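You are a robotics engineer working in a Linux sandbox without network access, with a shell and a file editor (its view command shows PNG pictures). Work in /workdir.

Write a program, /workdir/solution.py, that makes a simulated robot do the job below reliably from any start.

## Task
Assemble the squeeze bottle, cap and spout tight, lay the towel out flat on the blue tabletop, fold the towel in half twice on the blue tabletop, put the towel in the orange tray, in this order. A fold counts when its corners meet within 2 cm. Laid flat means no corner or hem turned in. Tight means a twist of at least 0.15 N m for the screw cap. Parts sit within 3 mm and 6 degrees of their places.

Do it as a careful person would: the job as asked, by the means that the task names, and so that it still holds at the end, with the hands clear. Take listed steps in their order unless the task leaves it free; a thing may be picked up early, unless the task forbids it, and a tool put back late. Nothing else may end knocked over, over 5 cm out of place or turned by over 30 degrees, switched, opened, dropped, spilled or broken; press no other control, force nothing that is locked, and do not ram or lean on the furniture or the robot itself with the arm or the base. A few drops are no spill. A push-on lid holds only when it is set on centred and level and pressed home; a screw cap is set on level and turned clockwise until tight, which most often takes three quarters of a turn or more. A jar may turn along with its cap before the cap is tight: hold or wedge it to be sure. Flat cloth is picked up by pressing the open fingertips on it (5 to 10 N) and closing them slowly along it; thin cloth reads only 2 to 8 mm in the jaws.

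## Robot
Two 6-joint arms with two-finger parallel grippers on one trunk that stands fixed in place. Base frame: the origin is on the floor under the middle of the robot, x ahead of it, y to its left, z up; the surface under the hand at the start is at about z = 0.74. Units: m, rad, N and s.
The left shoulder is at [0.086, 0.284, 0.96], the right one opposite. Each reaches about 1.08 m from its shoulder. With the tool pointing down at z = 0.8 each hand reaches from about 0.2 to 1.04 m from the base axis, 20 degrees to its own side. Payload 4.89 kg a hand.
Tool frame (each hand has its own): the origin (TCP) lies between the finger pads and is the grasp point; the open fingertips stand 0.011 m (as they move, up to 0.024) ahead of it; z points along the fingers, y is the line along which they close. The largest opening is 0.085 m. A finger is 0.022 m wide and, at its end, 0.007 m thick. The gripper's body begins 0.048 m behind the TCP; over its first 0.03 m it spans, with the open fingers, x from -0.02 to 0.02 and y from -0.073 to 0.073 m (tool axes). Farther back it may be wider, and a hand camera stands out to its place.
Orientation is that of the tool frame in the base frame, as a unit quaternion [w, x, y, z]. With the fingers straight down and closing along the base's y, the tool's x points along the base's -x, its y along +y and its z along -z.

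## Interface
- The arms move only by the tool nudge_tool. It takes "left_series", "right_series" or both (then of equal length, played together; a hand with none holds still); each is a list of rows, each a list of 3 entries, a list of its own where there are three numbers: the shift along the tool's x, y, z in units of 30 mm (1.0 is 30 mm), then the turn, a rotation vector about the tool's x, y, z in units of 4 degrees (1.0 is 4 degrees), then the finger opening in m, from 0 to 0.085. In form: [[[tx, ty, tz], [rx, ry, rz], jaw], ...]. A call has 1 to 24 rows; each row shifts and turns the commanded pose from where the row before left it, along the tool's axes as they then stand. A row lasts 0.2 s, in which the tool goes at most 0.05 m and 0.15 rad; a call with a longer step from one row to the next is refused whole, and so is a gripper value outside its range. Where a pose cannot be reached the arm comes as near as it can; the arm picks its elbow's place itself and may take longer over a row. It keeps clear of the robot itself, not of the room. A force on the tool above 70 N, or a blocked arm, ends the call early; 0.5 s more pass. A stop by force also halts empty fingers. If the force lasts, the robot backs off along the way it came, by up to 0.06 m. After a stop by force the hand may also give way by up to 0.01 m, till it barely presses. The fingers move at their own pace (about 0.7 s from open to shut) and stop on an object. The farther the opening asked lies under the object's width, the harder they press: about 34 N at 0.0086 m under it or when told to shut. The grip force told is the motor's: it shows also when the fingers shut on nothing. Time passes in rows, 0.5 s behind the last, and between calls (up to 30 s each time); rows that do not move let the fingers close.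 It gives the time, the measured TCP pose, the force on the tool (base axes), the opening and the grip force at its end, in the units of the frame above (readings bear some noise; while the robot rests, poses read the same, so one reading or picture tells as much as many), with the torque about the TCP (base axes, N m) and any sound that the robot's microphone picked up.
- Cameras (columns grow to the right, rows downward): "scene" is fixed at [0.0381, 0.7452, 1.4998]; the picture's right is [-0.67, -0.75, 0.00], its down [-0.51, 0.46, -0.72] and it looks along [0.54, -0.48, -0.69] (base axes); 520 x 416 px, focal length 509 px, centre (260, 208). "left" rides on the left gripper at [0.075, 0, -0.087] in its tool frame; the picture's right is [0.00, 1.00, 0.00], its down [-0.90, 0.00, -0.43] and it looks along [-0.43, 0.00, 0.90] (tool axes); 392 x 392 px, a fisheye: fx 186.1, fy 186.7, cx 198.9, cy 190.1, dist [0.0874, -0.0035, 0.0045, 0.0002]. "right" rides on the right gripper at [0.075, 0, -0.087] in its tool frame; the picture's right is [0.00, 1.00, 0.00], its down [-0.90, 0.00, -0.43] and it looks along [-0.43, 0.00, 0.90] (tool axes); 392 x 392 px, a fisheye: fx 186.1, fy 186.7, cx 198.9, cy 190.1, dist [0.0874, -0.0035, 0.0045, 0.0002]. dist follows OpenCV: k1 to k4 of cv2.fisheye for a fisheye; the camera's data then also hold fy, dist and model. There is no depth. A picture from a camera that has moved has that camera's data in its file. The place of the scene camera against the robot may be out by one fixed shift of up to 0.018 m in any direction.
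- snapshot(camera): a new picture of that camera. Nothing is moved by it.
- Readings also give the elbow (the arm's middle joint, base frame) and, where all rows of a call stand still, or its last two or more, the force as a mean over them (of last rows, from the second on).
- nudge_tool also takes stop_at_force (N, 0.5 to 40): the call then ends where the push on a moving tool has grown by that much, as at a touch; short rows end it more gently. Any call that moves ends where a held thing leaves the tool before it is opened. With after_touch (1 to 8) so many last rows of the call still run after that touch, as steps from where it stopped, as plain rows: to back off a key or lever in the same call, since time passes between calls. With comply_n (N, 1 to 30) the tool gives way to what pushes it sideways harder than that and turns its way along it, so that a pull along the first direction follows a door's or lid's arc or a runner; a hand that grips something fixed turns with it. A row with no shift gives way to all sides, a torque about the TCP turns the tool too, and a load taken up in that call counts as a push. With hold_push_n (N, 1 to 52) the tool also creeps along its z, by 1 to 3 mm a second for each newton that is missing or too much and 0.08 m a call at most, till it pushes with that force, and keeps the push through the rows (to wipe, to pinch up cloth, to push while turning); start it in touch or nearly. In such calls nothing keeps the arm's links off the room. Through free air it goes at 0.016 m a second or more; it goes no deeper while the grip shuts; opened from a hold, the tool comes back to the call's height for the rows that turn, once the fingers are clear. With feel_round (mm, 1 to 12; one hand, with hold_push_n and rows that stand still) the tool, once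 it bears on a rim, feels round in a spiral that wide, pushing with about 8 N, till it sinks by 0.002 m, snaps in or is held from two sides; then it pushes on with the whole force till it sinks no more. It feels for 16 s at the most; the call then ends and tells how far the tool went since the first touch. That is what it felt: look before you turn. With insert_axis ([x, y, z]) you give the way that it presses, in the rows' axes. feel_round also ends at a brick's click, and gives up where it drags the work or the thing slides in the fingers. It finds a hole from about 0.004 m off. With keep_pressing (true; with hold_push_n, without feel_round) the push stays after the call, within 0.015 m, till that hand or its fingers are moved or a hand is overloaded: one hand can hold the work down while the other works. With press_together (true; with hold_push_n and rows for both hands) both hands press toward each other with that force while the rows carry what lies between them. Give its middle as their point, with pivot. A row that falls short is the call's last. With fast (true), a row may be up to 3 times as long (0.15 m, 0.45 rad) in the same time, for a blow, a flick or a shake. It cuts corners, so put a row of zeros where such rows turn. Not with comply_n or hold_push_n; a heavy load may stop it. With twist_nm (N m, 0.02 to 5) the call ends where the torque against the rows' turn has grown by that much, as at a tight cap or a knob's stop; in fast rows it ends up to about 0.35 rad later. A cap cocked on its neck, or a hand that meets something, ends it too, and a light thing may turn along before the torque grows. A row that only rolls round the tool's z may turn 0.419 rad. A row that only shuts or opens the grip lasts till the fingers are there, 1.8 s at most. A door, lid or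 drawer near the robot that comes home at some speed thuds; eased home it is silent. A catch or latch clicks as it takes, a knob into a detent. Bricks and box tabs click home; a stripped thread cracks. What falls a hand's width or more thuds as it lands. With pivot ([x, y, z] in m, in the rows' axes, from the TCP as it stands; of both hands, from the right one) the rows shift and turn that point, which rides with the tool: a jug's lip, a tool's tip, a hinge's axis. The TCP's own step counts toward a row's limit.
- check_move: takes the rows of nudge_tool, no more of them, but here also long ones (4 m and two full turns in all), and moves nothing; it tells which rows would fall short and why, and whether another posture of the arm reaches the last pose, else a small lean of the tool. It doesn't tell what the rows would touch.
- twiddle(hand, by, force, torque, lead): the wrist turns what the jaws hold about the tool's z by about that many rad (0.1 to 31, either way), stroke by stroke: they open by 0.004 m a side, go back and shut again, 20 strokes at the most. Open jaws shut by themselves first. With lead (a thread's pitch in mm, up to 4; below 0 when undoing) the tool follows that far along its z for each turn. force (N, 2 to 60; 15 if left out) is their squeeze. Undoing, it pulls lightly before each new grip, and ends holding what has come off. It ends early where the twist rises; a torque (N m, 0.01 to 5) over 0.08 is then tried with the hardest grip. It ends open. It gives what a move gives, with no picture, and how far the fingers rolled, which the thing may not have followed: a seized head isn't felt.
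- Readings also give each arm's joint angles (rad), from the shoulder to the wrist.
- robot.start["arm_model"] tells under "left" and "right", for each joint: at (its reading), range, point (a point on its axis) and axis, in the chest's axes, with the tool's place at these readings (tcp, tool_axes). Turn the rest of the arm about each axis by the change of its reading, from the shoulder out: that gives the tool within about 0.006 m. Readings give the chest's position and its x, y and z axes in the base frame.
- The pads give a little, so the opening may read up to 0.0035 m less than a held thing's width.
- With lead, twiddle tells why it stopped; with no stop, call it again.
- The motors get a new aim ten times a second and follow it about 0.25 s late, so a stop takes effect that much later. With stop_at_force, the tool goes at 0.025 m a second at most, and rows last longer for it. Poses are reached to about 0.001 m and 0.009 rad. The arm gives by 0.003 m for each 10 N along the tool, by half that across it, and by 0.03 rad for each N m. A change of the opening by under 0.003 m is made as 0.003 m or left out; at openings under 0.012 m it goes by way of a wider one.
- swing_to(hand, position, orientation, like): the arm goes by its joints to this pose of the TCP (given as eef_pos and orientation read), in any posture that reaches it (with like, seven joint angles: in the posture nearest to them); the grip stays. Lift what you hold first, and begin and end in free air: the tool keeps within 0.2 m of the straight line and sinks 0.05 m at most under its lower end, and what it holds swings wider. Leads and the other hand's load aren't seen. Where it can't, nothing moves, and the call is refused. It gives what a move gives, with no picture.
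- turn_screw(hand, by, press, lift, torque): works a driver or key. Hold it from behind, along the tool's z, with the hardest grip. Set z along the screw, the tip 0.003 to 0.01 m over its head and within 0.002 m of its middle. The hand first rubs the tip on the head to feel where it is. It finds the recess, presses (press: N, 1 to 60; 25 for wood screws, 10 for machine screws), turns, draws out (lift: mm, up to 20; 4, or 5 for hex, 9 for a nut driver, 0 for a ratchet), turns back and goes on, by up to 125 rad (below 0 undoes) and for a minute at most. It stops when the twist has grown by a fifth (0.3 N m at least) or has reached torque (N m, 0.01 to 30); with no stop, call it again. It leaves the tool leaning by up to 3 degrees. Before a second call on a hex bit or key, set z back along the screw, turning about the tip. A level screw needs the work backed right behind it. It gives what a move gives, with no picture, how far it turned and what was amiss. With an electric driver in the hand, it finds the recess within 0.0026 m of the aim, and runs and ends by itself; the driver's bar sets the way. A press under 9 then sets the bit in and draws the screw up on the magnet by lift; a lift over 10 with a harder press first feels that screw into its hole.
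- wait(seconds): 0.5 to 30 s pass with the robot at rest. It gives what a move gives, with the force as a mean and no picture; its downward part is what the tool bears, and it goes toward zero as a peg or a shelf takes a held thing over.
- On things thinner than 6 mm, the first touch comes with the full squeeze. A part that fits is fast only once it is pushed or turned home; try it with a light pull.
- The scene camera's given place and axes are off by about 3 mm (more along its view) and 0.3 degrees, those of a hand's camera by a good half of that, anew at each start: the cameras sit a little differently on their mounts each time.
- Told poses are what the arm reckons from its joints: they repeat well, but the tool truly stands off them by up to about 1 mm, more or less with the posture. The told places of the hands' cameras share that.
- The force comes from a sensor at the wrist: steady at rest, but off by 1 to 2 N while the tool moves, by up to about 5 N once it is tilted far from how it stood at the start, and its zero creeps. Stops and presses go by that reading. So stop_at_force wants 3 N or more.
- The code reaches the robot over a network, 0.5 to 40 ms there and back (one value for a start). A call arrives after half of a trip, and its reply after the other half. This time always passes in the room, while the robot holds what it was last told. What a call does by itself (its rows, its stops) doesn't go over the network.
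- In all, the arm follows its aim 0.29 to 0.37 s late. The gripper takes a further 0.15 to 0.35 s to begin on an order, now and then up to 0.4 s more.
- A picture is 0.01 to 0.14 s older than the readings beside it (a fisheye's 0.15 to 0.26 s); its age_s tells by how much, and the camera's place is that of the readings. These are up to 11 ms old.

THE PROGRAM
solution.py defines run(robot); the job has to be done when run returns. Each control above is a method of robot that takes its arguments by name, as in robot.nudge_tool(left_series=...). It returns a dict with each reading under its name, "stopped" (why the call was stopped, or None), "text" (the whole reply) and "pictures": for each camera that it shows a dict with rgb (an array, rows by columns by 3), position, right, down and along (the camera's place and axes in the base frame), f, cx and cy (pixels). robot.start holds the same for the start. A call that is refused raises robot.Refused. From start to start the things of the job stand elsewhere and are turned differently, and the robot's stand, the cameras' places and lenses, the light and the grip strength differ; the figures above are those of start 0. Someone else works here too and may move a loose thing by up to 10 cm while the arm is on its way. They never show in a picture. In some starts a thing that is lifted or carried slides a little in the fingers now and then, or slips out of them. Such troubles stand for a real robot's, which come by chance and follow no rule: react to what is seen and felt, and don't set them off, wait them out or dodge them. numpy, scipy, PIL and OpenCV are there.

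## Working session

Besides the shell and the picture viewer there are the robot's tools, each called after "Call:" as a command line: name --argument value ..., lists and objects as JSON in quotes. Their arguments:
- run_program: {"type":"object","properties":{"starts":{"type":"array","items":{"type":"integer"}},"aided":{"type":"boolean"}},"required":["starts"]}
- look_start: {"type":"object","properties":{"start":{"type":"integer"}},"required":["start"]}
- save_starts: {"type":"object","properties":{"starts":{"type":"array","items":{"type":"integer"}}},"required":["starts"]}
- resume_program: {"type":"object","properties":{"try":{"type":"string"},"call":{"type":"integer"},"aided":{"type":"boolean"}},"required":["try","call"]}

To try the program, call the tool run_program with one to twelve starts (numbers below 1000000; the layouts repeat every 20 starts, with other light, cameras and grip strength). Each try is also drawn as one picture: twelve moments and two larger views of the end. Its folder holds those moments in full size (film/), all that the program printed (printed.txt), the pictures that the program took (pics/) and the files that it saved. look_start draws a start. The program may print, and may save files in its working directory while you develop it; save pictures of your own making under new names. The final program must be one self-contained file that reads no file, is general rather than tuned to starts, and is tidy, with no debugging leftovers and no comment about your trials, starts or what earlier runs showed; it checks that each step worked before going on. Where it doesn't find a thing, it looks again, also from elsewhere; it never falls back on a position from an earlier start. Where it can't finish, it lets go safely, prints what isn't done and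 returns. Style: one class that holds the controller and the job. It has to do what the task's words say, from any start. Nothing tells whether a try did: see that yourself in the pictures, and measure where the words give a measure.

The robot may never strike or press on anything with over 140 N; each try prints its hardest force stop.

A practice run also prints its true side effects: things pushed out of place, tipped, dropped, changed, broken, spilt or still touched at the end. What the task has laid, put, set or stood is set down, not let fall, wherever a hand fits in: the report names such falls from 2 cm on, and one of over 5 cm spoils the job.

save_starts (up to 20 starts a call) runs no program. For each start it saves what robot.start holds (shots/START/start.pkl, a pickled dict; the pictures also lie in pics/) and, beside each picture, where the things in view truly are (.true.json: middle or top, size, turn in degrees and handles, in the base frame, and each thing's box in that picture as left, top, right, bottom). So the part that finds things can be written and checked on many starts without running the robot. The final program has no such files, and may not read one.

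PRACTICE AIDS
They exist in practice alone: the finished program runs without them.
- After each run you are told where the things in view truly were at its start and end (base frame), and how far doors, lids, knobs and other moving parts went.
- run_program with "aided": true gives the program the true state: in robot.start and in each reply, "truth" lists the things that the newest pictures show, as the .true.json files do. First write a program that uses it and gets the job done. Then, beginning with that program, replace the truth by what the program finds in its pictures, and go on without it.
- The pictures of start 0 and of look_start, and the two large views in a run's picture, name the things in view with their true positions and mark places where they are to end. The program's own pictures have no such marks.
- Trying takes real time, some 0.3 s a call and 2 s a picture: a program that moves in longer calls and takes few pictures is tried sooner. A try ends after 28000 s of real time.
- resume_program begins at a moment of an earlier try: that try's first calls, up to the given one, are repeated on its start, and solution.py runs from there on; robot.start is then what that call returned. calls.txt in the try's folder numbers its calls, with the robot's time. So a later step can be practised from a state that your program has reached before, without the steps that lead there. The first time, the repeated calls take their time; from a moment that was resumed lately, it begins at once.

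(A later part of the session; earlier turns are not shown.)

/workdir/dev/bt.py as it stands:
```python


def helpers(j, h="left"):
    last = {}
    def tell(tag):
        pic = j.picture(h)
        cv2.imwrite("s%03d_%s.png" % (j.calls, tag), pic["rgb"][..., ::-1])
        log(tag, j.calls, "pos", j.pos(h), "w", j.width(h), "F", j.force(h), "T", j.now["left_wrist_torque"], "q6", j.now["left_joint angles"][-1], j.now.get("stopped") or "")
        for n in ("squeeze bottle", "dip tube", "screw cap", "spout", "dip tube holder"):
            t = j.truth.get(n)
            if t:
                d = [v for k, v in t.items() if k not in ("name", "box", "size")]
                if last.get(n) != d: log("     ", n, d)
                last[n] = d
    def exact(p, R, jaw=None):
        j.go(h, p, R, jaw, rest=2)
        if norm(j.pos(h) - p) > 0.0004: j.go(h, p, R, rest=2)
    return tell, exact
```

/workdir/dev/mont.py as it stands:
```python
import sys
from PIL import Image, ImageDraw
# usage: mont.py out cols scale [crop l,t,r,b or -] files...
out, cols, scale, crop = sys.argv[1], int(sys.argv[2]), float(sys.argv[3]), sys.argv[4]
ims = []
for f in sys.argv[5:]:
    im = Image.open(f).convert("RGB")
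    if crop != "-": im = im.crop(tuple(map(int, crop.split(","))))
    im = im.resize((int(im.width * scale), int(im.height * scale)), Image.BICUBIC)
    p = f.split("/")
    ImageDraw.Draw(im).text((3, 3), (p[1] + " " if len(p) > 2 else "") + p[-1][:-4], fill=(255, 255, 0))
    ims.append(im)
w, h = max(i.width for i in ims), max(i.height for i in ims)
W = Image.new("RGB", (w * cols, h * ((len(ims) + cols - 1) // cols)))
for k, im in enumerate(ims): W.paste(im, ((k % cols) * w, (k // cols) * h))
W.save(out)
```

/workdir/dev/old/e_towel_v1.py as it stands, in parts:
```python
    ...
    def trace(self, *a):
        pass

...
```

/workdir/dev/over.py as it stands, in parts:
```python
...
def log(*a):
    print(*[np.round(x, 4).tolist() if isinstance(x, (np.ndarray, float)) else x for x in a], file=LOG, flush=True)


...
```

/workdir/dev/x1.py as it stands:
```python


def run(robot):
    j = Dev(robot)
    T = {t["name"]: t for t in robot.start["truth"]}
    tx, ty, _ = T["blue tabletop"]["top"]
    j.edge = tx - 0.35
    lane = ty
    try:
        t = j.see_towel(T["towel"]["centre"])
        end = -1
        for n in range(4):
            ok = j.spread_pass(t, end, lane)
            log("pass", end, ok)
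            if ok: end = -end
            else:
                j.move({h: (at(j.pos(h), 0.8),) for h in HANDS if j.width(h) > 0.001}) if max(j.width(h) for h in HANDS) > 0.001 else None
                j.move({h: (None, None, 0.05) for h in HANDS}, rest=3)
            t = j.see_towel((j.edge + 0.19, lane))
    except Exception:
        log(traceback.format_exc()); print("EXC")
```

```bash
cd /workdir && ls runs/057_start322 | head -80; cat dev/u2.py; cat dev/over.py; sed -n 1,200p runs/057_start322/log.txt | cut -c1-200 | tail -40
```

```text
calls.txt
film
film.png
log.txt
m002.png
m015.png
m028.png
m041.png
m052.png
m064.png
m078.png
m093.png
m107.png
p002.pkl
p015.pkl
p028.pkl
p041.pkl
p052.pkl
p064.pkl
p078.pkl
p093.pkl
p107.pkl
pics
printed.txt
solution.py
trace.txt


class Stop(Exception):
    pass


class U(Tw):
    cap = 330

    def find_towel(self, expected):
        t = super().find_towel(expected)
        if self.now["time"] - self.robot.start["time"] > self.cap: raise Stop("cap")
        return t

    def iron(self, towel):
        self.cap = max(self.cap, self.now["time"] + 40)
        super().iron(towel)

    def fold_lengthwise(self, towel):
        self.cap = self.now["time"] + 75
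        super().fold_lengthwise(towel)

    def fold_across(self, towel):
        self.cap = self.now["time"] + 75
        super().fold_across(towel)

    def put_in_tray(self, towel):
        self.cap = 0
        super().put_in_tray(towel)


def run(robot):
    j = U(robot); j.setup()
    def f():
        j.do_towel()
        log("END", j.now["time"])
    guarded(j, f)


import pickle, sys, time, traceback
LOG = open("log.txt", "w")
NAMES = {"bottle": "squeeze bottle", "tube": "dip tube", "cap": "screw cap", "spout": "spout", "seated tube": "dip tube", "tight cap": "screw cap"}


def log(*a):
    print(*[np.round(x, 4).tolist() if isinstance(x, (np.ndarray, float)) else x for x in a], file=LOG, flush=True)


class Dev(Job):
    n = 0
    truth = {}
    calls = 0
    last = {}

    def call(self, name, **a):
        r = super().call(name, **a)
        self.calls += 1
        for t in r.get("truth") or []:
            self.truth[t["name"]] = t
        if name not in ("snapshot", "check_move"):
            extra = [l for l in r["text"].split("\n") if not l.startswith(("left_", "right_", "time", "chest", "left joints", "right joints", "truth", "stops so"))]
            print(self.calls, name, "t=%.1f" % r["time"], {k: v for k, v in a.items() if "series" not in k},
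                  *["| %s %s F%s T%s w%.4f" % (h[0], r[h + "_eef_pos"], r[h + "_force"], r[h + "_wrist_torque"], r[h + "_grip_width"]) for h in HANDS if h + "_series" in a or a.get("hand") == h or name == "wait"],
                  extra, file=open("trace.txt", "a"))
            for l in extra:
                if l.startswith("heard"): log("  ", self.calls, l)
        return r

    def picture(self, hand):
        pic = super().picture(hand)
        pickle.dump(dict(pic=pic, truth=dict(self.truth), hand=hand, pos=self.pos(hand), axes=self.axes(hand), edge=self.edge), open("p%03d.pkl" % self.calls, "wb"))
        for n in ("squeeze bottle", "dip tube", "screw cap", "spout", "dip tube holder"):
            t = self.truth.get(n)
            if t:
                c = np.array(t["centre"]); old = self.last.get(n)
                if old is not None and (norm(c - old[0]) > 0.0018 or abs(t["tilt"] - old[1]) > 1):
                    rel = self.axes("left").T @ (c - self.pos("left"))
                    log("     ", self.calls, n, c, "tilt", t["tilt"], *(("inhand", (rel * 1000).round(1)) if norm(rel) < 0.09 and self.width("left") < 0.04 else ()))
                    old = None
                if old is None: self.last[n] = (c, t["tilt"])
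        return pic

    def note(self, *a):
        log("  ", self.calls, *a)

    def find(self, name, *a, **k):
        f = super().find(name, *a, **k)
        t = self.truth.get(NAMES[name])
        if f.up is not None:
            log(" lying", self.calls, name, f.place, round(np.degrees(heading(f.up))), "base", f.base, "score", float(f.score), t and (t["centre"], t["tilt"]))
        elif t:
            c = np.array(t["centre"][:2]); y = np.radians(t["yaw"])
            if name == "spout": c = c - 0.0085 * np.array([np.cos(y), np.sin(y)])
            log(" locate", self.calls, name, self.parts if name == "bottle" else "", "err", ((f.place - c) * 1000).round(1))
        return f

    def cap_is_down(self, place):
        z = super().cap_is_down(place); log("  cap down", z); return z

    def feel_in(self):
        z = self.foot_height(); super().feel_in()
        log("  feel", self.calls, z, self.foot_height(), [l for l in self.now["text"].split("\n") if not l.startswith(("left", "right", "time", "chest", "truth"))])

    def side_axes(self, *a):
        r = super().side_axes(*a); log("  side", round(np.degrees(heading(r[:2, 2])))); return r

    def survey(self, *a, **k):
        super().survey(*a, **k)
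        log(" survey", self.calls, "edge", self.edge, "tray", self.places["tray"].middle, {k: np.round(v, 3).tolist() for k, v in self.leads.items()})
        cv2.imwrite("things%03d.png" % self.calls, self.map.things.astype(np.uint8) * 255)

    def calibrate(self, *a):
        super().calibrate(*a)
        log(" mount", self.mount["left"] * 1000)

    def draw(self, view, name, pts=(), rim=None, text="", crop=None, corners=True):
        o = view.rgb[..., ::-1].copy()
        px = lambda p: (int((view.xy[0, 0, 1] - p[1]) / view.cell), int((view.xy[0, 0, 0] - p[0]) / view.cell))
        if rim is not None:
            for p in rim[::4]: o[px(p)[1], px(p)[0]] = (0, 255, 255)
        for p in pts: cv2.drawMarker(o, px(p), (255, 0, 0), cv2.MARKER_CROSS, 12, 1)
        if "towel" in self.truth and corners:
            for p in self.truth["towel"]["own_corners"]: cv2.circle(o, px(p), 4, (0, 200, 0), 1)
        if crop: o = o[crop[0]:-crop[0], crop[1]:-crop[1]].copy()
        cv2.putText(o, text, (130, 14), 0, 0.45, (0, 255, 255))
        cv2.imwrite(name + ".png", o)
see 2 t 2 0.29 0.804 [73] [0.741, 0.752, 0.741, 0.741]
   2 folds None 0.2047 0.2787 0.7383 0.0597
   2 hang -1 False None
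   5 pinched [0.0073, 0.0019]
   8 slack 0.0406
see 15 t 46 0.81 0.769 [] [0.741, 0.741, 0.741, 0.741]
   15 folds None 0.2909 0.4374 0.9015 0.06
   15 hang 1 True None
   18 pinched [0.0024, 0.0024]
   20 slack -0.0008
see 28 t 92 0.89 0.769 [] [0.741, 0.741, 0.741, 0.741]
   28 folds None 0.2952 0.4601 0.944 0.019
   28 hang -1 True None
   31 pinched [0.0024, 0.0024]
   33 slack -0.0003
see 41 t 126 0.85 0.745 [] [0.679, 0.741, 0.741, 0.68]
   41 folds None 0.254 0.445 0.9832 0.0078
   41 slide
see 52 t 148 1.0 0.744 [] [0.741, 0.741, 0.741, 0.741]
   52 folds None 0.3216 0.448 0.9775 0.0103
   52 iron
see 64 t 174 1.0 0.744 [] [0.741, 0.741, 0.741, 0.741]
   64 folds 0 0.3208 0.448 0.9798 0.0105
   69 pinched [0.0024, 0.0024]
see 78 t 211 0.52 0.747 [3, 3] [0.745, 0.743, 0.741, 0.743]
   78 folds 1 0.1643 0.449 0.9675 0.0105
   83 pinched [0.0035, 0.0065]
see 93 t 261 0.3 0.768 [98, 97, 3, 13, 86, 84] [[23, -46, -1], [-23, 40, -1], [-22, 40, 2], [20, -34, 1]]
   93 folds None 0.2595 0.2025 0.793 0.0438
   93 hang -1 False None
   97 pinched [0.0024, 0.0032]
   99 slack 0.1088
see 107 t 299 0.53 0.767 [82] [0.741, 0.741, 0.741, 0.741]
EXC <run_path>.Stop: cap ['guarded:1712', 'f:1760', 'do_towel:1524', 'find_towel:1737']
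```

```bash
cd /workdir && python3 dev/mont.py tmp/m.png 3 0.9 40,0,580,410 runs/057_start322/m078.png runs/057_start333/m135.png runs/057_start338/m112.png runs/057_start322/m093.png runs/057_start333/m153.png runs/057_start338/m127.png; for s in 322 333 338 328; do grep -n "pinched\|folds [012]" runs/057_start$s/log.txt | tail -5; done
```

```text
23:   64 folds 0 0.3208 0.448 0.9798 0.0105
24:   69 pinched [0.0024, 0.0024]
26:   78 folds 1 0.1643 0.449 0.9675 0.0105
27:   83 pinched [0.0035, 0.0065]
31:   97 pinched [0.0024, 0.0032]
44:   126 pinched [0.0024, 0.0041]
46:   135 folds 1 0.1659 0.4525 0.9704 0.0079
47:   140 pinched [0.0036, 0.0028]
48:   142 pinched [0.0036, 0.0032]
52:   157 pinched [0.002, 0.0024]
38:   100 folds 0 0.3237 0.4471 0.9807 0.0091
39:   103 pinched [0.0026, 0.0023]
41:   112 folds 1 0.166 0.4521 0.963 0.0101
42:   117 pinched [0.0033, 0.0036]
46:   132 pinched [0.002, 0.0023]
27:   75 folds 0 0.3201 0.4425 0.9795 0.0087
28:   80 pinched [0.0033, 0.0035]
30:   89 folds 1 0.1636 0.4468 0.9668 0.0098
31:   94 pinched [0.0073, 0.0035]
33:   105 folds 2 0.2268 0.1643 0.9794 0.0095
```

View /workdir/tmp/m.png

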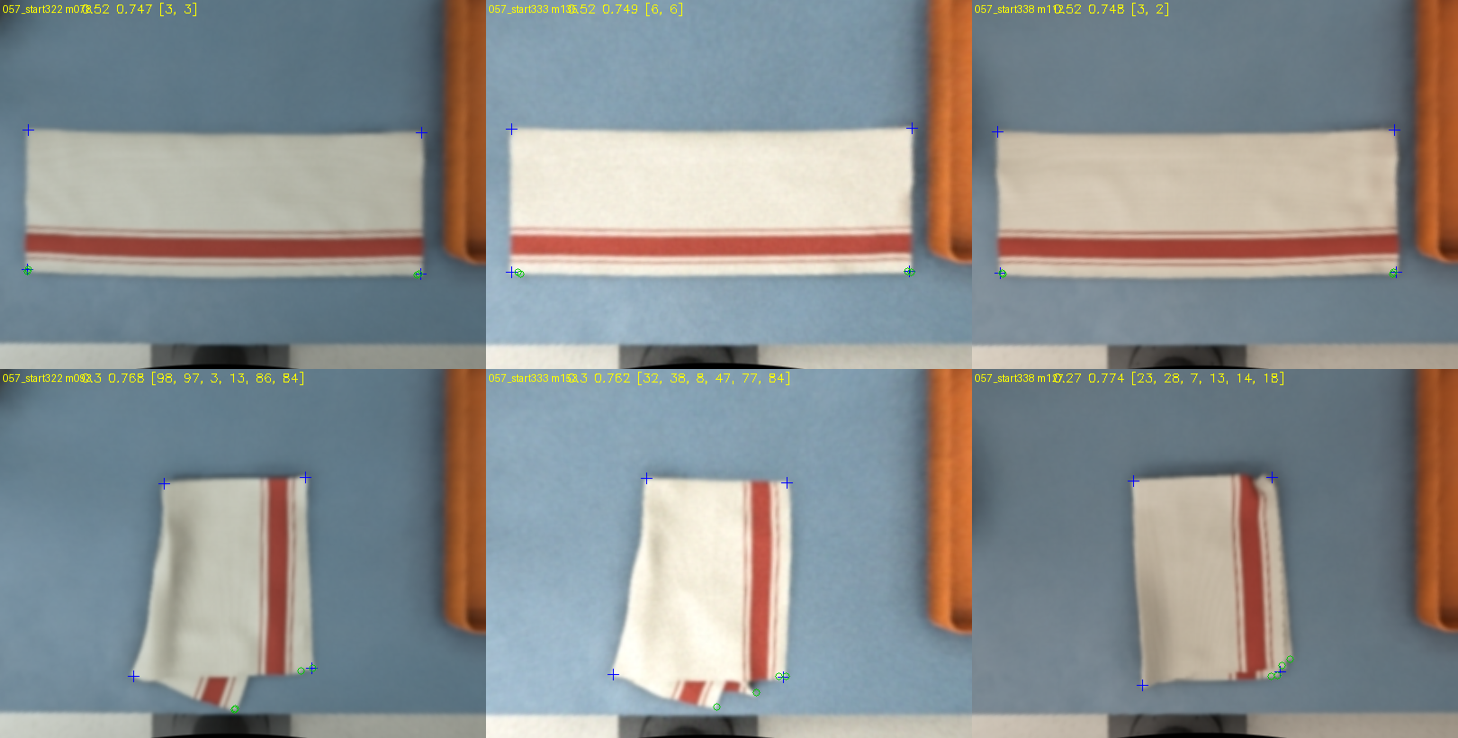

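```bash
cd /workdir && cat > dev/tfold2.py <<'E'
import sys, re, glob
for d in sorted(sum([glob.glob("runs/%s_start*" % n) for n in sys.argv[1:]], [])):
    try: L = open(d + "/log.txt").read().split("\n"); T = open(d + "/trace.txt").read().split("\n")
    except Exception: continue
    tr = {int(l.split()[0]): l for l in T if l}
    for i, l in enumerate(L):
        m = re.match(r"\s+(\d+) folds 1 ", l)
        if not m: continue
        c0 = int(m.group(1))
        prev = next(x for x in L[i::-1] if x.startswith("see"))
        nxt = next((x for x in L[i:] if x.startswith("see")), None)
        if not nxt: continue
        c1 = int(nxt.split()[1])
        ws = []
        for c in range(c0, c1):
            w = re.findall(r" w(\d\.\d+)", tr.get(c, ""))
            if w and all(float(x) < 0.012 for x in w): ws.append("/".join("%.0f" % (float(x) * 1e4) for x in w))
        hands = re.findall(r"\| ([lr]) \[([-\d.]+), ([-\d.]+)", tr[c0 + 3])
        sense = "L-crease" if len(hands) == 2 and float(hands[0][1]) > float(hands[1][1]) else "R-crease"
        print(d[5:], sense, re.search(r"\[[^\]]*\]", prev).group(0), " ".join(ws), "->", re.search(r"\[[^\]]*\]", nxt).group(0))
E
python3 dev/tfold2.py 055 056 057; sed -n '/^79 /,/^92 /p' runs/057_start322/trace.txt | cut -c1-330
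```

```text
055_start300 R-crease [20, 15] 24/32 32 32/32 32/32 32/32 32/32 32/32 32/32 -> [25, 24, 14, 23, 16, 4]
055_start300 R-crease [8, 9] 24/32 35 35/32 35/32 35/32 35/32 32/32 32/32 -> [6, 5, 10, 4, 8, 4]
055_start303 R-crease [5, 19] 32/32 32/32 32/32 32/32 32/32 25/32 25/32 -> [10, 9, 7, 11, 9, 2]
055_start303 R-crease [7, 14] 40/40 40/40 40/40 40/40 40/35 40/35 -> [7, 8, 7, 10, 11, 4]
055_start306 L-crease [5, 7] 36/36 32/32 32/32 32/32 32/32 32/32 -> [30, 26, 17, 19, 21, 9]
055_start306 L-crease [3, 23] 36/47 32/44 32/44 32/44 32/40 32/40 -> [5, 8, 4, 9, 5, 2]
055_start308 R-crease [6, 14] 41/44 37/41 37/41 37/41 37/41 31/41 -> [4, 6, 6, 9, 7, 5]
055_start309 R-crease [5, 7] 53/40 35/40 33/35 33/35 33/35 33/35 -> [5, 4, 3, 7, 9, 8]
055_start310 R-crease [3, 4] 36/52 32/40 32/40 32/40 29/36 29/36 -> [5, 5, 3, 7, 7, 4]
055_start313 L-crease [3, 5] 47/31 44/31 44/31 44/31 44/29 44/29 -> [5, 10, 95, 90]
055_start313 L-crease [24, 32] 39/47 36/44 36/39 36/39 36/39 36/39 -> [24, 5, 25, 7, 25, 2]
055_start314 R-crease [8, 9] 37/47 37/43 31/43 31/43 31/43 31/43 -> [9, 11, 2, 10, 9, 9]
055_start315 L-crease [4, 10] 33/40 29/40 33/40 33/40 33/35 33/35 -> [8, 11, 5, 11, 9, 5]
055_start317 L-crease [9, 8] 35/44 33/40 33/40 33/40 33/40 33/40 -> [14, 10, 4, 9, 12, 8]
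055_start318 L-crease [6, 5] 36/32 36/32 36/32 36/28 36/28 36/28 36/28 -> [4, 13, 9, 9, 6, 5]
057_start322 L-crease [3, 3] 35/65 35/24 35/24 32/24 32/24 32/24 -> [98, 97, 3, 13, 86, 84]
057_start328 R-crease [1, 14] 73/35 40/33 40/33 40/33 40/33 40/33 40/33 -> [2, 5, 4, 6, 5, 2]
057_start333 L-crease [6, 6] 36/28 32 32/24 32/24 32/24 32/24 32/24 32/24 -> [32, 38, 8, 47, 77, 84]
057_start338 L-crease [3, 2] 33/36 33/33 33/33 33/33 33/33 33/26 -> [23, 28, 7, 13, 14, 18]
79 nudge_tool t=217.1 {} | l [0.5977, 0.0443, 0.8912] F[-0.1, 0.4, -0.3] T[-0.06, 0.0, 0.02] w0.0853 | r [0.4526, -0.0709, 0.8932] F[-0.2, -0.9, -0.4] T[0.16, -0.06, 0.02] w0.0853 []
80 nudge_tool t=218.5 {} | l [0.6255, -0.0139, 0.8839] F[-0.4, 0.1, -0.5] T[-0.02, -0.04, 0.0] w0.0853 | r [0.4236, -0.0124, 0.884] F[0.0, -0.2, 0.0] T[0.06, -0.03, 0.0] w0.0853 []
81 nudge_tool t=220.3 {} | l [0.5874, -0.0137, 0.7894] F[-0.4, -0.1, 0.0] T[0.03, -0.07, 0.01] w0.0483 | r [0.4625, -0.0128, 0.7889] F[0.3, -0.4, -0.3] T[0.07, 0.0, 0.02] w0.0481 []
82 nudge_tool t=222.0 {'stop_at_force': 5} | l [0.5866, -0.0128, 0.7674] F[-0.6, -0.1, -0.3] T[0.0, -0.1, 0.01] w0.0483 | r [0.4624, -0.0129, 0.7672] F[-0.2, -0.2, -0.9] T[0.06, -0.07, 0.02] w0.0481 []
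83 nudge_tool t=231.6 {'hold_push_n': 9} | l [0.5866, -0.013, 0.7667] F[-2.8, 1.5, 8.8] T[0.02, -0.1, 0.0] w0.0035 | r [0.4639, -0.0121, 0.7673] F[1.9, -2.0, 8.5] T[-0.04, -0.01, 0.01] w0.0065 []
84 nudge_tool t=237.0 {} | l [0.5282, 0.0207, 0.9951] F[-0.4, 0.4, -0.9] T[0.01, -0.01, -0.02] w0.0035 | r [0.4265, -0.0486, 0.9956] F[-0.3, -0.3, -1.0] T[0.08, -0.07, -0.01] w0.0024 []
85 nudge_tool t=240.6 {} | l [0.4003, 0.0495, 0.9986] F[0.2, -0.3, -0.7] T[0.04, -0.02, -0.02] w0.0035 | r [0.3999, -0.0748, 0.9989] F[-1.1, -0.3, -0.7] T[0.09, -0.17, -0.06] w0.0024 []
86 nudge_tool t=243.1 {} | l [0.2901, 0.0489, 0.9991] F[-0.3, -0.3, -0.8] T[-0.03, -0.08, 0.01] w0.0032 | r [0.2903, -0.0756, 0.999] F[-0.6, 0.3, -1.0] T[0.1, -0.12, -0.04] w0.0024 []
87 nudge_tool t=248.5 {} | l [0.4534, 0.0493, 0.7947] F[-1.9, -0.5, -1.6] T[0.04, -0.18, -0.02] w0.0032 | r [0.453, -0.0749, 0.7941] F[-1.5, -0.4, 0.9] T[0.01, -0.32, -0.1] w0.0024 []
88 nudge_tool t=251.5 {} | l [0.6137, 0.0498, 0.7754] F[-2.0, -1.8, -1.8] T[0.09, -0.21, -0.03] w0.0032 | r [0.6139, -0.0755, 0.7747] F[-1.9, 0.2, 0.6] T[0.0, -0.33, -0.12] w0.0024 []
89 nudge_tool t=253.5 {} | l [0.6291, 0.0497, 0.7754] F[-1.8, -0.9, -1.4] T[0.08, -0.11, -0.04] w0.0297 | r [0.6284, -0.0748, 0.7751] F[-1.3, 0.1, 1.2] T[-0.06, -0.29, -0.04] w0.0300 []
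90 nudge_tool t=254.9 {} | l [0.6291, 0.0498, 0.8559] F[-2.0, -0.8, -2.0] T[0.07, -0.11, -0.05] w0.0297 | r [0.6286, -0.0749, 0.8551] F[-1.4, 0.2, 0.7] T[-0.08, -0.25, -0.04] w0.0300 []
91 nudge_tool t=257.0 {} | l [0.5598, 0.1066, 0.9139] F[-0.6, -0.5, -0.5] T[0.07, -0.09, 0.01] w0.0297 | r [0.5605, -0.134, 0.914] F[-0.3, 0.8, -0.5] T[-0.09, -0.06, -0.01] w0.0300 []
92 nudge_tool t=260.6 {} | l [0.3996, 0.5193, 1.0412] F[-0.4, -0.2, -0.5] T[0.02, -0.08, 0.01] w0.0853 | r [0.6144, -0.0122, 1.02] F[-0.2, -0.8, -0.8] T[0.12, -0.05, 0.0] w0.0853 []
```

```bash
cd /workdir && python3 dev/tfold2.py 040 041 044 049 050 051 052 053 054 2>&1 | cut -c1-170; cat dev/tw.py; cat dev/f2.py; cat dev/mk.sh
```

```text
040_start0 L-crease [6, 10] 31/62 31/27 31/27 31/27 31/27 31/27 -> [8, 5, 7, 7, 9, 2]
040_start12 L-crease [7, 7] 51/20 -> [23, 6]
040_start2 L-crease [10, 8] 52/41 43/35 41/35 41/35 41/35 41/35 -> [7, 5, 6, 5, 7, 3]
040_start8 L-crease [3, 13] 32/45 25/45 25/45 25/45 25/40 25/40 -> [6, 8, 6, 21, 20, 17]
041_start12 L-crease [7, 7] 43/39 43/35 43/35 43/35 43/35 43/35 43/35 -> [5, 4, 5, 6, 8, 4]
041_start13 L-crease [10, 5] 32/40 32/36 32/36 32/36 32/36 32/36 32/36 -> [10, 4, 13, 13, 22, 9]
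041_start2 L-crease [8, 9] 35/35 32/32 32/29 32/29 32/29 32/29 -> [7, 4, 4, 5, 6, 3]
041_start8 L-crease [5, 8] 47/40 45/27 45/27 45/27 40/27 40/27 40/27 -> [7, 9]
044_start0 L-crease [6, 9] 35/74 35/47 35/47 35/47 35/47 35/47 -> [7, 5, 4, 5, 8, 4]
044_start1 L-crease [8, 8] 35/41 35/35 35/35 35/35 35/35 35/35 35/32 -> [5, 4, 4, 5, 7, 3]
044_start11 L-crease [9, 6] 36/43 31/43 31/41 31/41 31/41 31/41 -> [5, 8, 3, 7, 2, 4]
044_start16 L-crease [9, 9] 36/31 36/31 36/31 36/31 36/31 36/31 36/31 -> [12, 8, 9, 6, 13, 6]
044_start2 L-crease [7, 4] 84/41 35/41 35/41 35/41 35/41 35/35 -> [11, 6, 9, 6, 8, 4]
044_start6 L-crease [26, 5] 40/84 36/40 36/40 36/40 36/40 36/40 -> [6, 4, 8, 4, 7, 4]
049_start101 L-crease [7, 8] 24/36 36 36/32 36/32 36/32 36/32 36/32 32/32 -> [6, 7, 7, 6, 8, 3]
049_start102 L-crease [7, 9] 35/32 35/32 35/32 35/32 35/32 35/32 -> [6, 10, 5, 9, 6, 2]
049_start104 L-crease [7, 7] 41/31 41/31 41/31 41/31 41/31 41/31 -> [12, 10, 3, 8, 5, 2]
049_start105 L-crease [5, 5] 31/41 31/41 31/41 31/41 31/41 31/41 -> [5, 6, 3, 7, 5, 2]
049_start107 L-crease [7, 4] 51/43 49/43 49/41 49/41 49/41 49/41 -> [6, 4, 5, 5, 6, 2]
049_start108 L-crease [4, 8] 36/44 36/44 36/44 36/40 36/40 36/40 36/40 -> [7, 6, 2, 6, 5, 3]
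049_start110 L-crease [7, 5] 44/32 40/32 40/32 40/32 40/32 40/32 -> [5, 27, 77, 82]
049_start111 L-crease [5, 7] 36/88 36/40 36/40 36/40 36/44 -> [9, 74, 66, 72, 64, 7]
049_start116 L-crease [9, 10] 36/36 36/24 36/24 36/24 36/24 36/24 -> [81, 79, 7, 8, 74, 72]
049_start119 L-crease [6, 8] 36/32 36/32 36/28 36/28 36/28 36/28 -> [2, 7, 5, 7, 5, 5]
050_start200 L-crease [5, 8] 36/36 36/36 36/32 36/32 36/32 36/32 36/32 -> [4, 11, 9, 4, 2, 9]
050_start201 R-crease [5, 7] 0/0 0/0 0/0 0/0 0/0 0/0 0/0 0/0 0/0 0/0 0/0 0/0 0/0 0/0 0/0 0/0 0/0 0/0 0/0 -> [5, 5]
050_start202 L-crease [6, 7] 35/77 35/48 35/45 35/45 35/45 35/45 35/45 -> [3, 3, 2, 8, 7, 6]
050_start205 L-crease [9, 6] 0/0 0/0 0/0 0/0 0/0 0/0 0/0 0/0 0/0 0/0 0/0 0/0 0/0 0/0 0/0 0/0 0/0 -> [8, 7]
050_start208 L-crease [10, 7] 39/39 39/39 39/39 39/39 39/39 39/39 39/39 -> [89, 85, 5, 78, 11, 6]
050_start209 R-crease [5, 7] 0/0 0/0 0/0 0/0 0/0 0/0 0/0 0/0 0/0 0/0 0/0 0/0 0/0 0/0 0/0 0/0 0/0 -> [5, 6]
050_start210 L-crease [6, 7] 43/75 41/49 41/43 41/43 41/43 35/43 35/43 -> [2, 17, 16, 12, 11, 7]
050_start211 L-crease [7, 7] 0/0 0/0 0/0 0/0 0/0 0/0 0/0 0/0 0/0 0/0 0/0 0/0 0/0 0/0 0/0 0/0 0/0 0/0 0/0 -> [7, 6]
053_start220 R-crease [8, 4] 87 35 35 64 61 61 61 99 41 41 41 49 41 41 41 49 41 41 -> [25, 17]
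053_start222 R-crease [5, 7] 88 44 44 44 40 40 40 40 28 28 28 40 40 40 44 40 40 40 -> [33, 6]
053_start228 R-crease [8, 7] 48 45 45 45 39 39 39 104 101 104 104 101 101 101 36 36 36 36 -> [11, 34]
053_start232 R-crease [8, 7] 49 49 49 49 49 49 49 49 112 109 109 66 32 32 32 -> [67, 23]
053_start238 R-crease [7, 10] 65 31 31 31 37 24 24 99 92 92 105 99 99 99 41 37 37 37 -> [23, 29]
053_start240 R-crease [7, 8] 49 49 49 49 112 108 108 108 52 49 49 49 65 43 43 20 20 20 -> [15, 23]
053_start242 R-crease [5, 5] 47 47 47 47 37 31 31 99 96 96 40 40 40 40 37 37 37 37 -> [9, 18]
054_start260 R-crease [5, 7] 43/97 40/94 40/94 40/86 40/86 40/86 40/86 -> [4, 28, 27, 21, 24, 41]
054_start262 L-crease [5, 7] 67/100 40/27 40/27 40/27 40/27 40/27 40/27 -> [21, 17]
054_start272 L-crease [9, 8] 66/63 38/38 38/38 35/38 35/38 35/38 35/38 -> [6, 4, 8, 5, 8, 1]
054_start273 L-crease [5, 8] 40/112 35/112 35/112 35/112 35/112 35/107 35/107 -> [14, 35]
054_start280 R-crease [6, 3] 53/32 53/32 53/32 48/32 48/32 48/32 48/32 -> [6, 15, 12, 13, 17, 27]
054_start281 L-crease [4, 8] 57/108 33/96 33/96 33/27 33/27 33/27 33/27 -> [36, 60, 74]
054_start288 R-crease [5, 7] 35/48 35/33 35/33 35/33 35/33 33/33 33/33 -> [8, 45, 39, 21, 16, 24]
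054_start292 L-crease [9, 9] 40/79 40/68 40/68 40/29 40/29 36/29 36/29 -> [77, 91, 16, 16, 86, 98]


class Tw(Dev):
    def setup(self):
        T = {t["name"]: t for t in self.robot.start["truth"]}
        self.truth.update(T)
        if "blue tabletop" not in T or "tray" not in T:
            self.call("snapshot", camera="scene")
            T = self.truth
        tx, ty, _ = T["blue tabletop"]["top"]
        self.edge = tx - 0.36
        self.places["tray"] = SimpleNamespace(middle=np.array([tx - .11, ty - .365]), axis=np.array([1., 0]), length=.3, width=.225, height=.035)
        if "dip tube holder" in T:
            t = T["dip tube holder"]; y = np.radians(t["yaw"])
            self.places["holder"] = SimpleNamespace(middle=np.array(t["centre"][:2]), axis=np.array([np.cos(y), np.sin(y)]), length=.084, width=.052, height=.05)

    def note(self, *a):
        log("  ", self.calls, *a)

    def see_towel(self, *a, **k):
        t = super().see_towel(*a, **k)
        if t:
            tr = self.truth.get("towel")
            c = t.corners
            text = ""
            if tr:
                own = np.array(tr["own_corners"])
                gaps = [round(norm(own[i] - own[k]) * 1000) for i in range(4) for k in range(i) if norm(own[i] - own[k]) < .1]
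                text = "%s %s %s" % (tr.get("lies_open"), tr.get("top_z"), gaps)
                log("see", self.calls, "t", round(self.now["time"]), text, ((own - own.mean(0)) * 1000).round().astype(int).tolist() if len(gaps) == 6 else own[:, 2])
            self.draw(t.view, "m%03d" % self.calls, c.values(), None, text, (195, 110))
        return t

    def shot(self, tag=""):
        pic = self.call("snapshot", camera="scene")["pictures"]["scene"]
        cv2.imwrite("s%03d%s.png" % (self.calls, tag), pic["rgb"][..., ::-1])


def guarded(j, f):
    try:
        f()
    except Exception:
        log('EXC', traceback.format_exc().split(chr(10))[-2], [f.name + ':%d' % f.lineno for f in traceback.extract_tb(sys.exc_info()[2])])
    j.cap = 1e9
    j.call("snapshot", camera="scene")


def peek(j, hand, spot, toward, tag, dist=0.07):
    R = leaned(down(heading(toward)), toward, np.radians(35))
    p = at(spot, TABLE + 0.06) - at(toward, 0) * dist
    j.move({hand: (at(p, TABLE + 0.15), R, OPEN)}, {hand: (p,)}, rest=1)
    pic = j.picture(hand)
    cv2.imwrite("k%03d%s.png" % (j.calls, tag), pic["rgb"][..., ::-1])
    log(" peek", tag, j.calls, j.now["time"], j.truth["towel"]["own_corners"], j.truth["towel"]["top_z"])


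class Stop(Exception):
    pass


class F1(Tw):
    cap = 1400

    def find_towel(self, expected):
        t = super().find_towel(expected)
        if self.now["time"] - self.robot.start["time"] > self.cap: raise Stop("cap")
        return t

    def survey(self):
        if self.now["time"] - self.robot.start["time"] > self.cap: raise Stop("cap")
        super().survey()

    def do_bottle(self):
        super().do_bottle()
        log("BOTTLE", self.calls, self.now["time"], self.done, self.tight, [(self.truth[n]["centre"], self.truth[n]["tilt"]) for n in ("squeeze bottle", "dip tube", "screw cap", "spout") if n in self.truth])

    def fold_across(self, towel):
        log("  sense", 1 if self.lane() < 0.01 else -1)
        self.cap = max(self.cap, self.now["time"] + 110)
        super().fold_across(towel)


def run(robot):
    j = F1(robot)
    def f():
        j.run()
        log("END", j.now["time"], j.done)
    guarded(j, f)
#!/bin/bash
# mk.sh x1 -> solution.py = src/*.py + dev/over.py + dev/bt.py + dev/x1.py
cd /workdir; cat src/[a-f]_*.py dev/over.py dev/bt.py dev/tw.py dev/$1.py > solution.py; python3 -m py_compile solution.py; date +%H:%M:%S
```

```bash
cd /workdir && cat src/d_bottle.py
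```

```text
    # ---- finding the bottle and its parts ----

    def look_at(self, name, guess, lying):
        """Look closely near a guess with the left hand. The part as it stands there (or lies, if that may be), or None."""
        hand = "left"
        if name == "spout" and not lying:
            self.travel(hand, within_reach(hand, at(guess, TRAVEL - 0.04) - [0, 0.075, 0]), down(-np.pi / 2))
        else:
            height = TRAVEL + self.hanging() + 0.008 * (name == "bottle") - 0.035 * (name == "cap" and not lying)
            self.travel(hand, within_reach(hand, at(guess, height) + [0.015 + self.hanging() / 4, 0, 0]), down())
        pics, place = [self.picture(hand)], None
        if lying or name in ("tube", "cap"):
            self.shift(hand, at(-0.06 * LEFT, 0), rest=2)
            pics.append(self.picture(hand))
        if name == "bottle":
            place, self.parts = find_top(pics[0], guess) or (None, self.parts)
        elif name == "cap":
            place = find_raised(pics, guess, LOOSE_CAP, CAP_HOLE)
        elif not lying and name == "tube":
            place = find_raised(pics, guess, LOOSE_TUBE, BORE)
        elif not lying:
            place, self.nozzle = find_spout(pics[0], guess, 0.05) or (None, self.nozzle)
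        if place is not None:
            return SimpleNamespace(place=place, up=None)
        return find_lying(pics, LYING[name], guess) if lying else None

    def pinpoint(self, name, guess, lying=False):
        """The part, looked at again until it is where the camera was aimed; or None."""
        for _ in range(4):
            found = self.look_at(name, guess, lying)
            if found is None or norm(found.place - guess) < 0.006:
                return found
            guess = found.place
        return None

    def guesses(self, name):
        """The places to look for a part, and whether it may lie there. The tube stands behind the spout in the holder."""
        for lead in self.leads["spout"] if name == "tube" else ():
            spout = self.pinpoint("spout", lead)
            if spout is not None:
                self.leads["spout"] = [spout.place]
                yield spout.place - 0.046 * toward(self.nozzle), False
        yield from ((lead, False) for lead in self.leads[name])
        if not self.held:
            yield from ((lead, True) for lead in likely_places(self.pictures, LYING[name], self.map.open) + self.leads[name])

    def find(self, name, guess=None):
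        """Find a part where it was last seen, else look over the table again, in the end with the towel moved."""
        for attempt in range(5):
            for lead, lying in chain([(guess, True)] if guess is not None and not attempt else [], self.guesses(name)):
                found = self.pinpoint(name, lead, lying)
                if found is not None:
                    self.leads[name] = [found.place] if found.up is None else []
                    return found
            if self.steadied or (self.held and attempt):
                raise Failed(f"the {name} is not where it was")
            if attempt == 2:
                self.fetch(self.find_towel(self.in_lane(0.22)))
            self.survey()
        raise Lost(f"the {name} is not in sight")

    def standing_bottle(self, parts):
        """The place of the bottle, which has to stand with so many parts on it."""
        found = self.find("bottle")
        if found.up is not None or self.parts != parts:
            raise Failed("the bottle is not as it was")
        return found.place

    def calibrate(self, neck):
        """Find how the left camera truly sits, from views of the bottle's mouth with the wrist turned."""
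        hand, lines, seen = "left", [], []
        for yaw, ahead in ((np.pi / 2, 0.0), (0.0, 0.075), (-np.pi / 2, 0.0)):
            self.go(hand, at(neck, NECK + 0.09) - ahead * down(yaw)[:, 0], down(yaw), rest=2)
            pic = self.picture(hand)
            place = find_mark(pic, neck, NECK, MOUTH, 0.01)
            if place is None:
                return
            slope = (place - pic["position"][:2]) / (pic["position"][2] - NECK)
            lines.append(np.hstack([np.eye(2), -np.column_stack([np.eye(2), slope]) @ self.axes(hand)]))
            seen.append(place)
        solution = np.linalg.lstsq(np.vstack(lines), np.concatenate(seen), rcond=None)[0]
        if norm(solution[2:]) < 0.008:
            self.mount[hand] = self.mount[hand] + solution[2:]
            self.leads["bottle"] = [solution[:2]]

    # ---- handling them ----

    def grasp(self, name, position, axes, size, squeeze=0.0, gap=0.018, within=0.003):
        """Come down on a part of that size with the left hand and shut the fingers on it."""
        hand = "left"
        self.travel(hand, position + 0.04 * UP, axes, size + gap, height=min(TRAVEL, self.pos(hand)[2]), within=0.0006)
        if self.lower(hand, position[2], step=0.005):
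            raise Failed(f"the fingers met something on the way to the {name}")
        self.go(hand, position, axes, within=0.0005)
        free = self.force(hand)
        self.stand(hand, [size + gap / 3, squeeze, squeeze])
        if self.width(hand) < squeeze + 0.0015 or abs(self.width(hand) - size) > within or norm(self.force(hand) - free) > 10:
            raise Failed(f"the {name} is not fairly in the fingers")
        self.held, self.origin = name, (position, axes)

    def release(self):
        hand = "left"
        self.held = self.origin = None
        self.stand(hand, [min(OPEN, self.width(hand) + 0.016)] * 2)
        self.shift(hand, -0.05 * self.axes(hand)[:, 2], step=0.025, within=1)
        self.rise(TRAVEL, [hand])

    def take(self, name, found):
        """Pick a part up as it stands or lies. Note where its foot is in the hand, and what lean of the tool sets it upright."""
        hand = "left"
        if found.up is None:
            grip, foot, size, squeeze = STANDING[name]
            axes = down(wrist_yaw(found.place, self.nozzle)) if name == "spout" else down()
            if name not in ("tube", "spout"):
                axes = self.roomy_axes(found.place, 0.025 if name == "cap" else 0.05)
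            self.grasp(name, at(found.place, grip), axes, size, squeeze)
            self.foot, self.lean = np.array([0.0, 0.0, grip - foot]), 0.0
        else:
            part = LYING[name]
            axes, grip = leaned(down(heading(-found.up)), found.up, part.lean), at(found.place, TABLE + found.base + part.rest)
            self.grasp(name, grip - part.ahead * axes[:, 2], axes, part.size, part.squeeze, gap=0.012)
            foot = grip - part.foot * at(found.up * np.cos(part.slope), np.sin(part.slope))
            self.foot, self.lean = axes.T @ (foot - self.origin[0]), part.lean + np.pi / 2 - part.slope
        self.shift(hand, (0.15 if name == "tube" else 0.014) * UP, step=0.015 if name == "tube" else 0.004)

    def put_aside(self, z, yaw=0.0):
        """Set what the left hand holds down on a free place, with the TCP at z. That place."""
        spot = self.free_spot()
        self.travel("left", at(spot, z + 0.013), down(wrist_yaw(spot, yaw)))
        self.lower("left", z - 0.002, force=3)
        self.release()
        return spot

    def uncover(self, place):
        """Draw the towel away from a place that it comes close to. Whether there was any need."""
        towel = self.map.towel
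        inner = self.map.xy[clearance(self.map, ~towel) > 0.028]
        if not len(inner) or sample(self.map, clearance(self.map, towel), place) > 0.032:
            return False
        spot = inner[np.abs(np.linalg.norm(inner - place, axis=1) - 0.055).argmin()]
        way = unit(unit(spot - place) + unit(inner.mean(0) - place))
        self.wipe({"left": (at(spot, TABLE + TIPS), down(wrist_yaw(spot, heading(-way))))}, {"left": 0.07 * way})
        self.survey()
        return True

    def find_free(self, name, guess=None):
        """Find a part. One that is hemmed in, or awkwardly turned, is first carried to a free place."""
        found = self.find(name, guess)
        low = name == "cap" or (name != "bottle" and found.up is not None)
        if low and self.uncover(found.place):
            found = self.find(name, found.place)
        crowded = low and norm(found.place - self.spot) < 0.1
        if crowded:
            self.free_bottle()
            self.survey()
            self.move_bottle(self.free_spot())
            found = self.find(name, found.place)
            self.mark(self.spot, 0.05, True)
        if found.up is None and crowded:
            self.take(name, found)
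            guess = self.put_aside(STANDING[name][0])
        elif found.up is not None and (crowded or awkward(found, LYING[name].size)):
            middle, yaw, width = clearest_grip(found)
            squeeze = np.clip(width - 0.012, 0.0, LYING[name].squeeze)
            self.grasp(name, at(middle, TABLE + found.base + TIPS + 0.002), down(yaw), width, squeeze, gap=0.01, within=1)
            spot = self.put_aside(TABLE + TIPS + 0.002, wrap(yaw - heading(-found.up)))
            guess = spot + (self.axes("left") @ down(yaw).T)[:2, :2] @ (found.place - middle)
        else:
            return found
        if crowded:
            self.mark(found.place, 0.03, False)
            self.move_bottle(self.spot)
        return self.find(name, guess)

    def aim(self, place, z, **options):
        """Bring the foot of the held part, upright, to a place."""
        return self.go("left", at(place, z) - self.upright @ self.foot, self.upright, **options)

    def foot_height(self):
        return (self.pos("left") + self.axes("left") @ self.foot)[2]

    def poise(self, place, z):
        """Turn the held part upright in free air, and bring its foot to that height over a place."""
        self.upright = down()
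        if self.lean:
            self.rise(TRAVEL, ["left"])
            self.upright = self.side_axes(at(place, z + norm(self.foot)), self.lean)
            self.aim(place, max(z + 0.06, TABLE + 0.17), turn=0.09)
        self.aim(place, z, step=0.025, within=0.0005, rest=1)

    def sink(self, z, force=4, step=0.002):
        """Lower the held part till its foot is at z at most. True if it met something."""
        return self.lower("left", self.pos("left")[2] + z - self.foot_height(), force, step)

    def feel_in(self):
        """Feel for the hole under the held part."""
        self.stand("left", [self.jaw["left"]] * 4, hold_push_n=8, feel_round=4, insert_axis=(self.upright.T @ -UP).tolist())

    def set_upright(self, name):
        """Tip a fallen bottle or cap over, a quarter turn at a time and always the same way, till it stands."""
        found = self.find_free(name)
        spot = self.free_spot()
        for _ in range(4):
            if found.up is None:
                return found
            self.take(name, found)
            self.poise(spot, TABLE + 0.012)
            self.sink(TABLE - 0.006, force=3)
            self.release()
            found = self.find(name, spot)
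            if found.up is not None and name == "cap":
                found.up = unit(self.upright[:2, 2])
        raise Failed(f"the {name} does not stand")

    def steady_bottle(self, parts):
        """Hold the bottle from the side with the right hand. The place where it then stands."""
        if not self.steadied:
            bottle = self.standing_bottle(parts)
            way = unit(bottle - ARM_BASE["right"])
            axes = leaned(down(heading(way)), way, np.radians(60))
            grip = at(bottle, TABLE + 0.06) - 0.008 * axes[:, 2]
            self.steadied = True
            self.move({"right": (grip + at(-0.07 * way, 0.15), axes, OPEN)}, {"right": (grip + at(-0.07 * way, 0),)}, rest=1)
            if self.go("right", grip, step=0.005, stop_at_force=4):
                raise Failed("the holding hand met something")
            self.stand("right", [0.07, 0.06, 0.05, 0.05])
            if self.width("right") < 0.051:
                raise Failed("the bottle is not in the holding hand")
        return self.standing_bottle(parts)

    def free_bottle(self):
        if self.steadied:
            back = self.pos("right") - 0.07 * at(unit(self.axes("right")[:2, 2]), 0)
            self.stand("right", [max(0.06, self.jaw["right"]), OPEN, OPEN])
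            self.move({"right": (back,)}, {"right": (at(back, TABLE + 0.21),)}, step=0.02)
            self.go("right", *self.parked("right"))
            self.steadied = False

    def clear_hands(self):
        """Put back what the left hand still holds, and take both hands off the work."""
        if self.origin and self.width("left") > 0.002:
            position, axes = self.origin
            self.travel("left", position + (0.02 + 0.7 * self.hanging()) * UP, axes)
            self.lower("left", position[2], force=3)
        self.release()
        self.free_bottle()

    # ---- assembling the bottle ----

    def move_bottle(self, spot):
        """Carry the bottle to a spot, by its neck or its tight cap."""
        hand, found = "left", self.find("bottle")
        if found.up is not None:
            raise Failed("the bottle has fallen over")
        if norm(spot - found.place) < 0.01:
            return
        via = self.low_way(found.place, spot)
        self.take("capped bottle" if self.parts == 2 else "bottle", found)
        way, height = ([found.place, spot], 0.15) if via is None else ([via, spot], 0.014)
        self.move(*[{hand: (at(p, TABLE + height + self.foot[2]),)} for p in way], {hand: (at(spot, TABLE + 0.012 + self.foot[2]),)}, step=0.025, rest=1)
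        self.sink(TABLE - 0.006, force=3, step=0.003)
        self.release()
        self.mark(found.place, 0.05, False)
        self.mark(spot, 0.035, True)
        self.leads["bottle"] = [spot]

    def fit_tube(self):
        if not self.mount["left"].any():
            self.calibrate(self.leads["bottle"][0])
        self.take("tube", self.find_free("tube"))
        neck = self.standing_bottle(0)
        self.poise(neck, NECK + 0.011)
        if self.aim(neck, NECK - 0.094, step=0.005, stop_at_force=3):
            raise Failed("the tube has missed the neck")
        self.aim(neck, NECK - 0.099, within=0.0005)
        self.sink(NECK - 0.121)
        if self.foot_height() > NECK - 0.11:
            self.feel_in()
        self.release()

    def fit_cap(self):
        hand, found = "left", self.set_upright("cap")
        self.take("cap", found)
        self.mark(found.place, 0.025, False)
        neck = self.steady_bottle(1)
        self.poise(neck, NECK + 0.01)
        self.sink(NECK - 0.018)
        self.origin = None
        self.stand(hand, [0.0] * 4, hold_push_n=6)
        self.play({hand: [[[0, 0, 0], [0, 0, 2.0], 0.0]] * 8}, hold_push_n=6, twist_nm=0.3)
        self.screw_cap(neck)

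    def screw_cap(self, neck):
        """Turn the held cap till the twist rises, and make sure that it has gone all the way down."""
        replies = (self.call("twiddle", hand="left", by=24, force=15, torque=0.25, lead=3)["text"] for _ in range(3))
        firm = any("torque asked" in text or "too hard" in text for text in replies)
        self.release()
        self.tight = firm and self.cap_is_down(neck)

    def cap_is_down(self, neck):
        """Whether the cap's top, felt with shut fingertips, is where a tight cap has it."""
        self.travel("left", at(neck, TIGHT_CAP + TIPS + 0.025), down(), 0.0)
        self.lower("left", TIGHT_CAP + TIPS - 0.006, step=0.002)
        top = self.pos("left")[2] - TIPS
        self.rise(TRAVEL, ["left"])
        return abs(top - TIGHT_CAP) < 0.003

    def mend_cap(self):
        """Tighten a cap that is down on its thread; take any other off, for a fresh start."""
        hand, neck = "left", self.steady_bottle(2)
        seated = self.cap_is_down(neck)
        self.grasp("cap", at(neck, TIGHT_CAP + 0.011), down(), STANDING["cap"][2])
        self.origin = None
        if seated:
            return self.screw_cap(neck)
        if self.shift(hand, 0.02 * UP, step=0.002, stop_at_force=5):
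            self.call("twiddle", hand=hand, by=-15, force=30, lead=-3)
            raise Failed("the cap is cocked")
        self.free_bottle()
        self.leads["cap"] = [self.put_aside(STANDING["cap"][0] - 0.005)]

    def fit_spout(self):
        hand, found = "left", self.find_free("spout")
        if found.up is None:
            axis = toward(self.nozzle)
            self.places["holder"] = SimpleNamespace(middle=found.place - 0.023 * axis, axis=axis, length=0.084, width=0.052, height=HOLDER)
        self.take("spout", found)
        self.poise(self.steady_bottle(2), TIGHT_CAP + 0.009)
        self.sink(TIGHT_CAP - 0.015)
        for feel in (False, True):
            if feel:
                self.feel_in()
            self.heard = []
            self.sink(TIGHT_CAP - 0.022, force=18, step=0.0012)
            self.shift(hand, 0.002 * UP, step=0.002, within=1)
            if "snap" in str(self.heard) or self.shift(hand, 0.012 * UP, step=0.001, stop_at_force=4):
                self.snapped = True
                self.release()
                return self.free_bottle()
        raise Failed("the spout has not snapped in")

    def do_bottle(self):
        """Look at the bottle, take the step that it is ready for, and look again."""
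        for _ in range(20):
            try:
                found = self.find("bottle")
                if found.up is not None:
                    self.set_upright("bottle")
                    self.survey()
                elif self.parts == 3:
                    self.done[0] = self.snapped
                    break
                elif self.parts == 2 and not self.tight:
                    self.mend_cap()
                elif self.spot is None or norm(found.place - self.spot) > 0.025:
                    self.spot = self.work_spot(found.place)
                    self.move_bottle(self.spot)
                else:
                    (self.fit_tube, self.fit_cap, self.fit_spout)[self.parts]()
            except Failed as error:
                self.note("mishap", error)
                self.clear_hands()
                self.survey()
        if not self.done[0]:
            raise Failed("the bottle does not come together")
```

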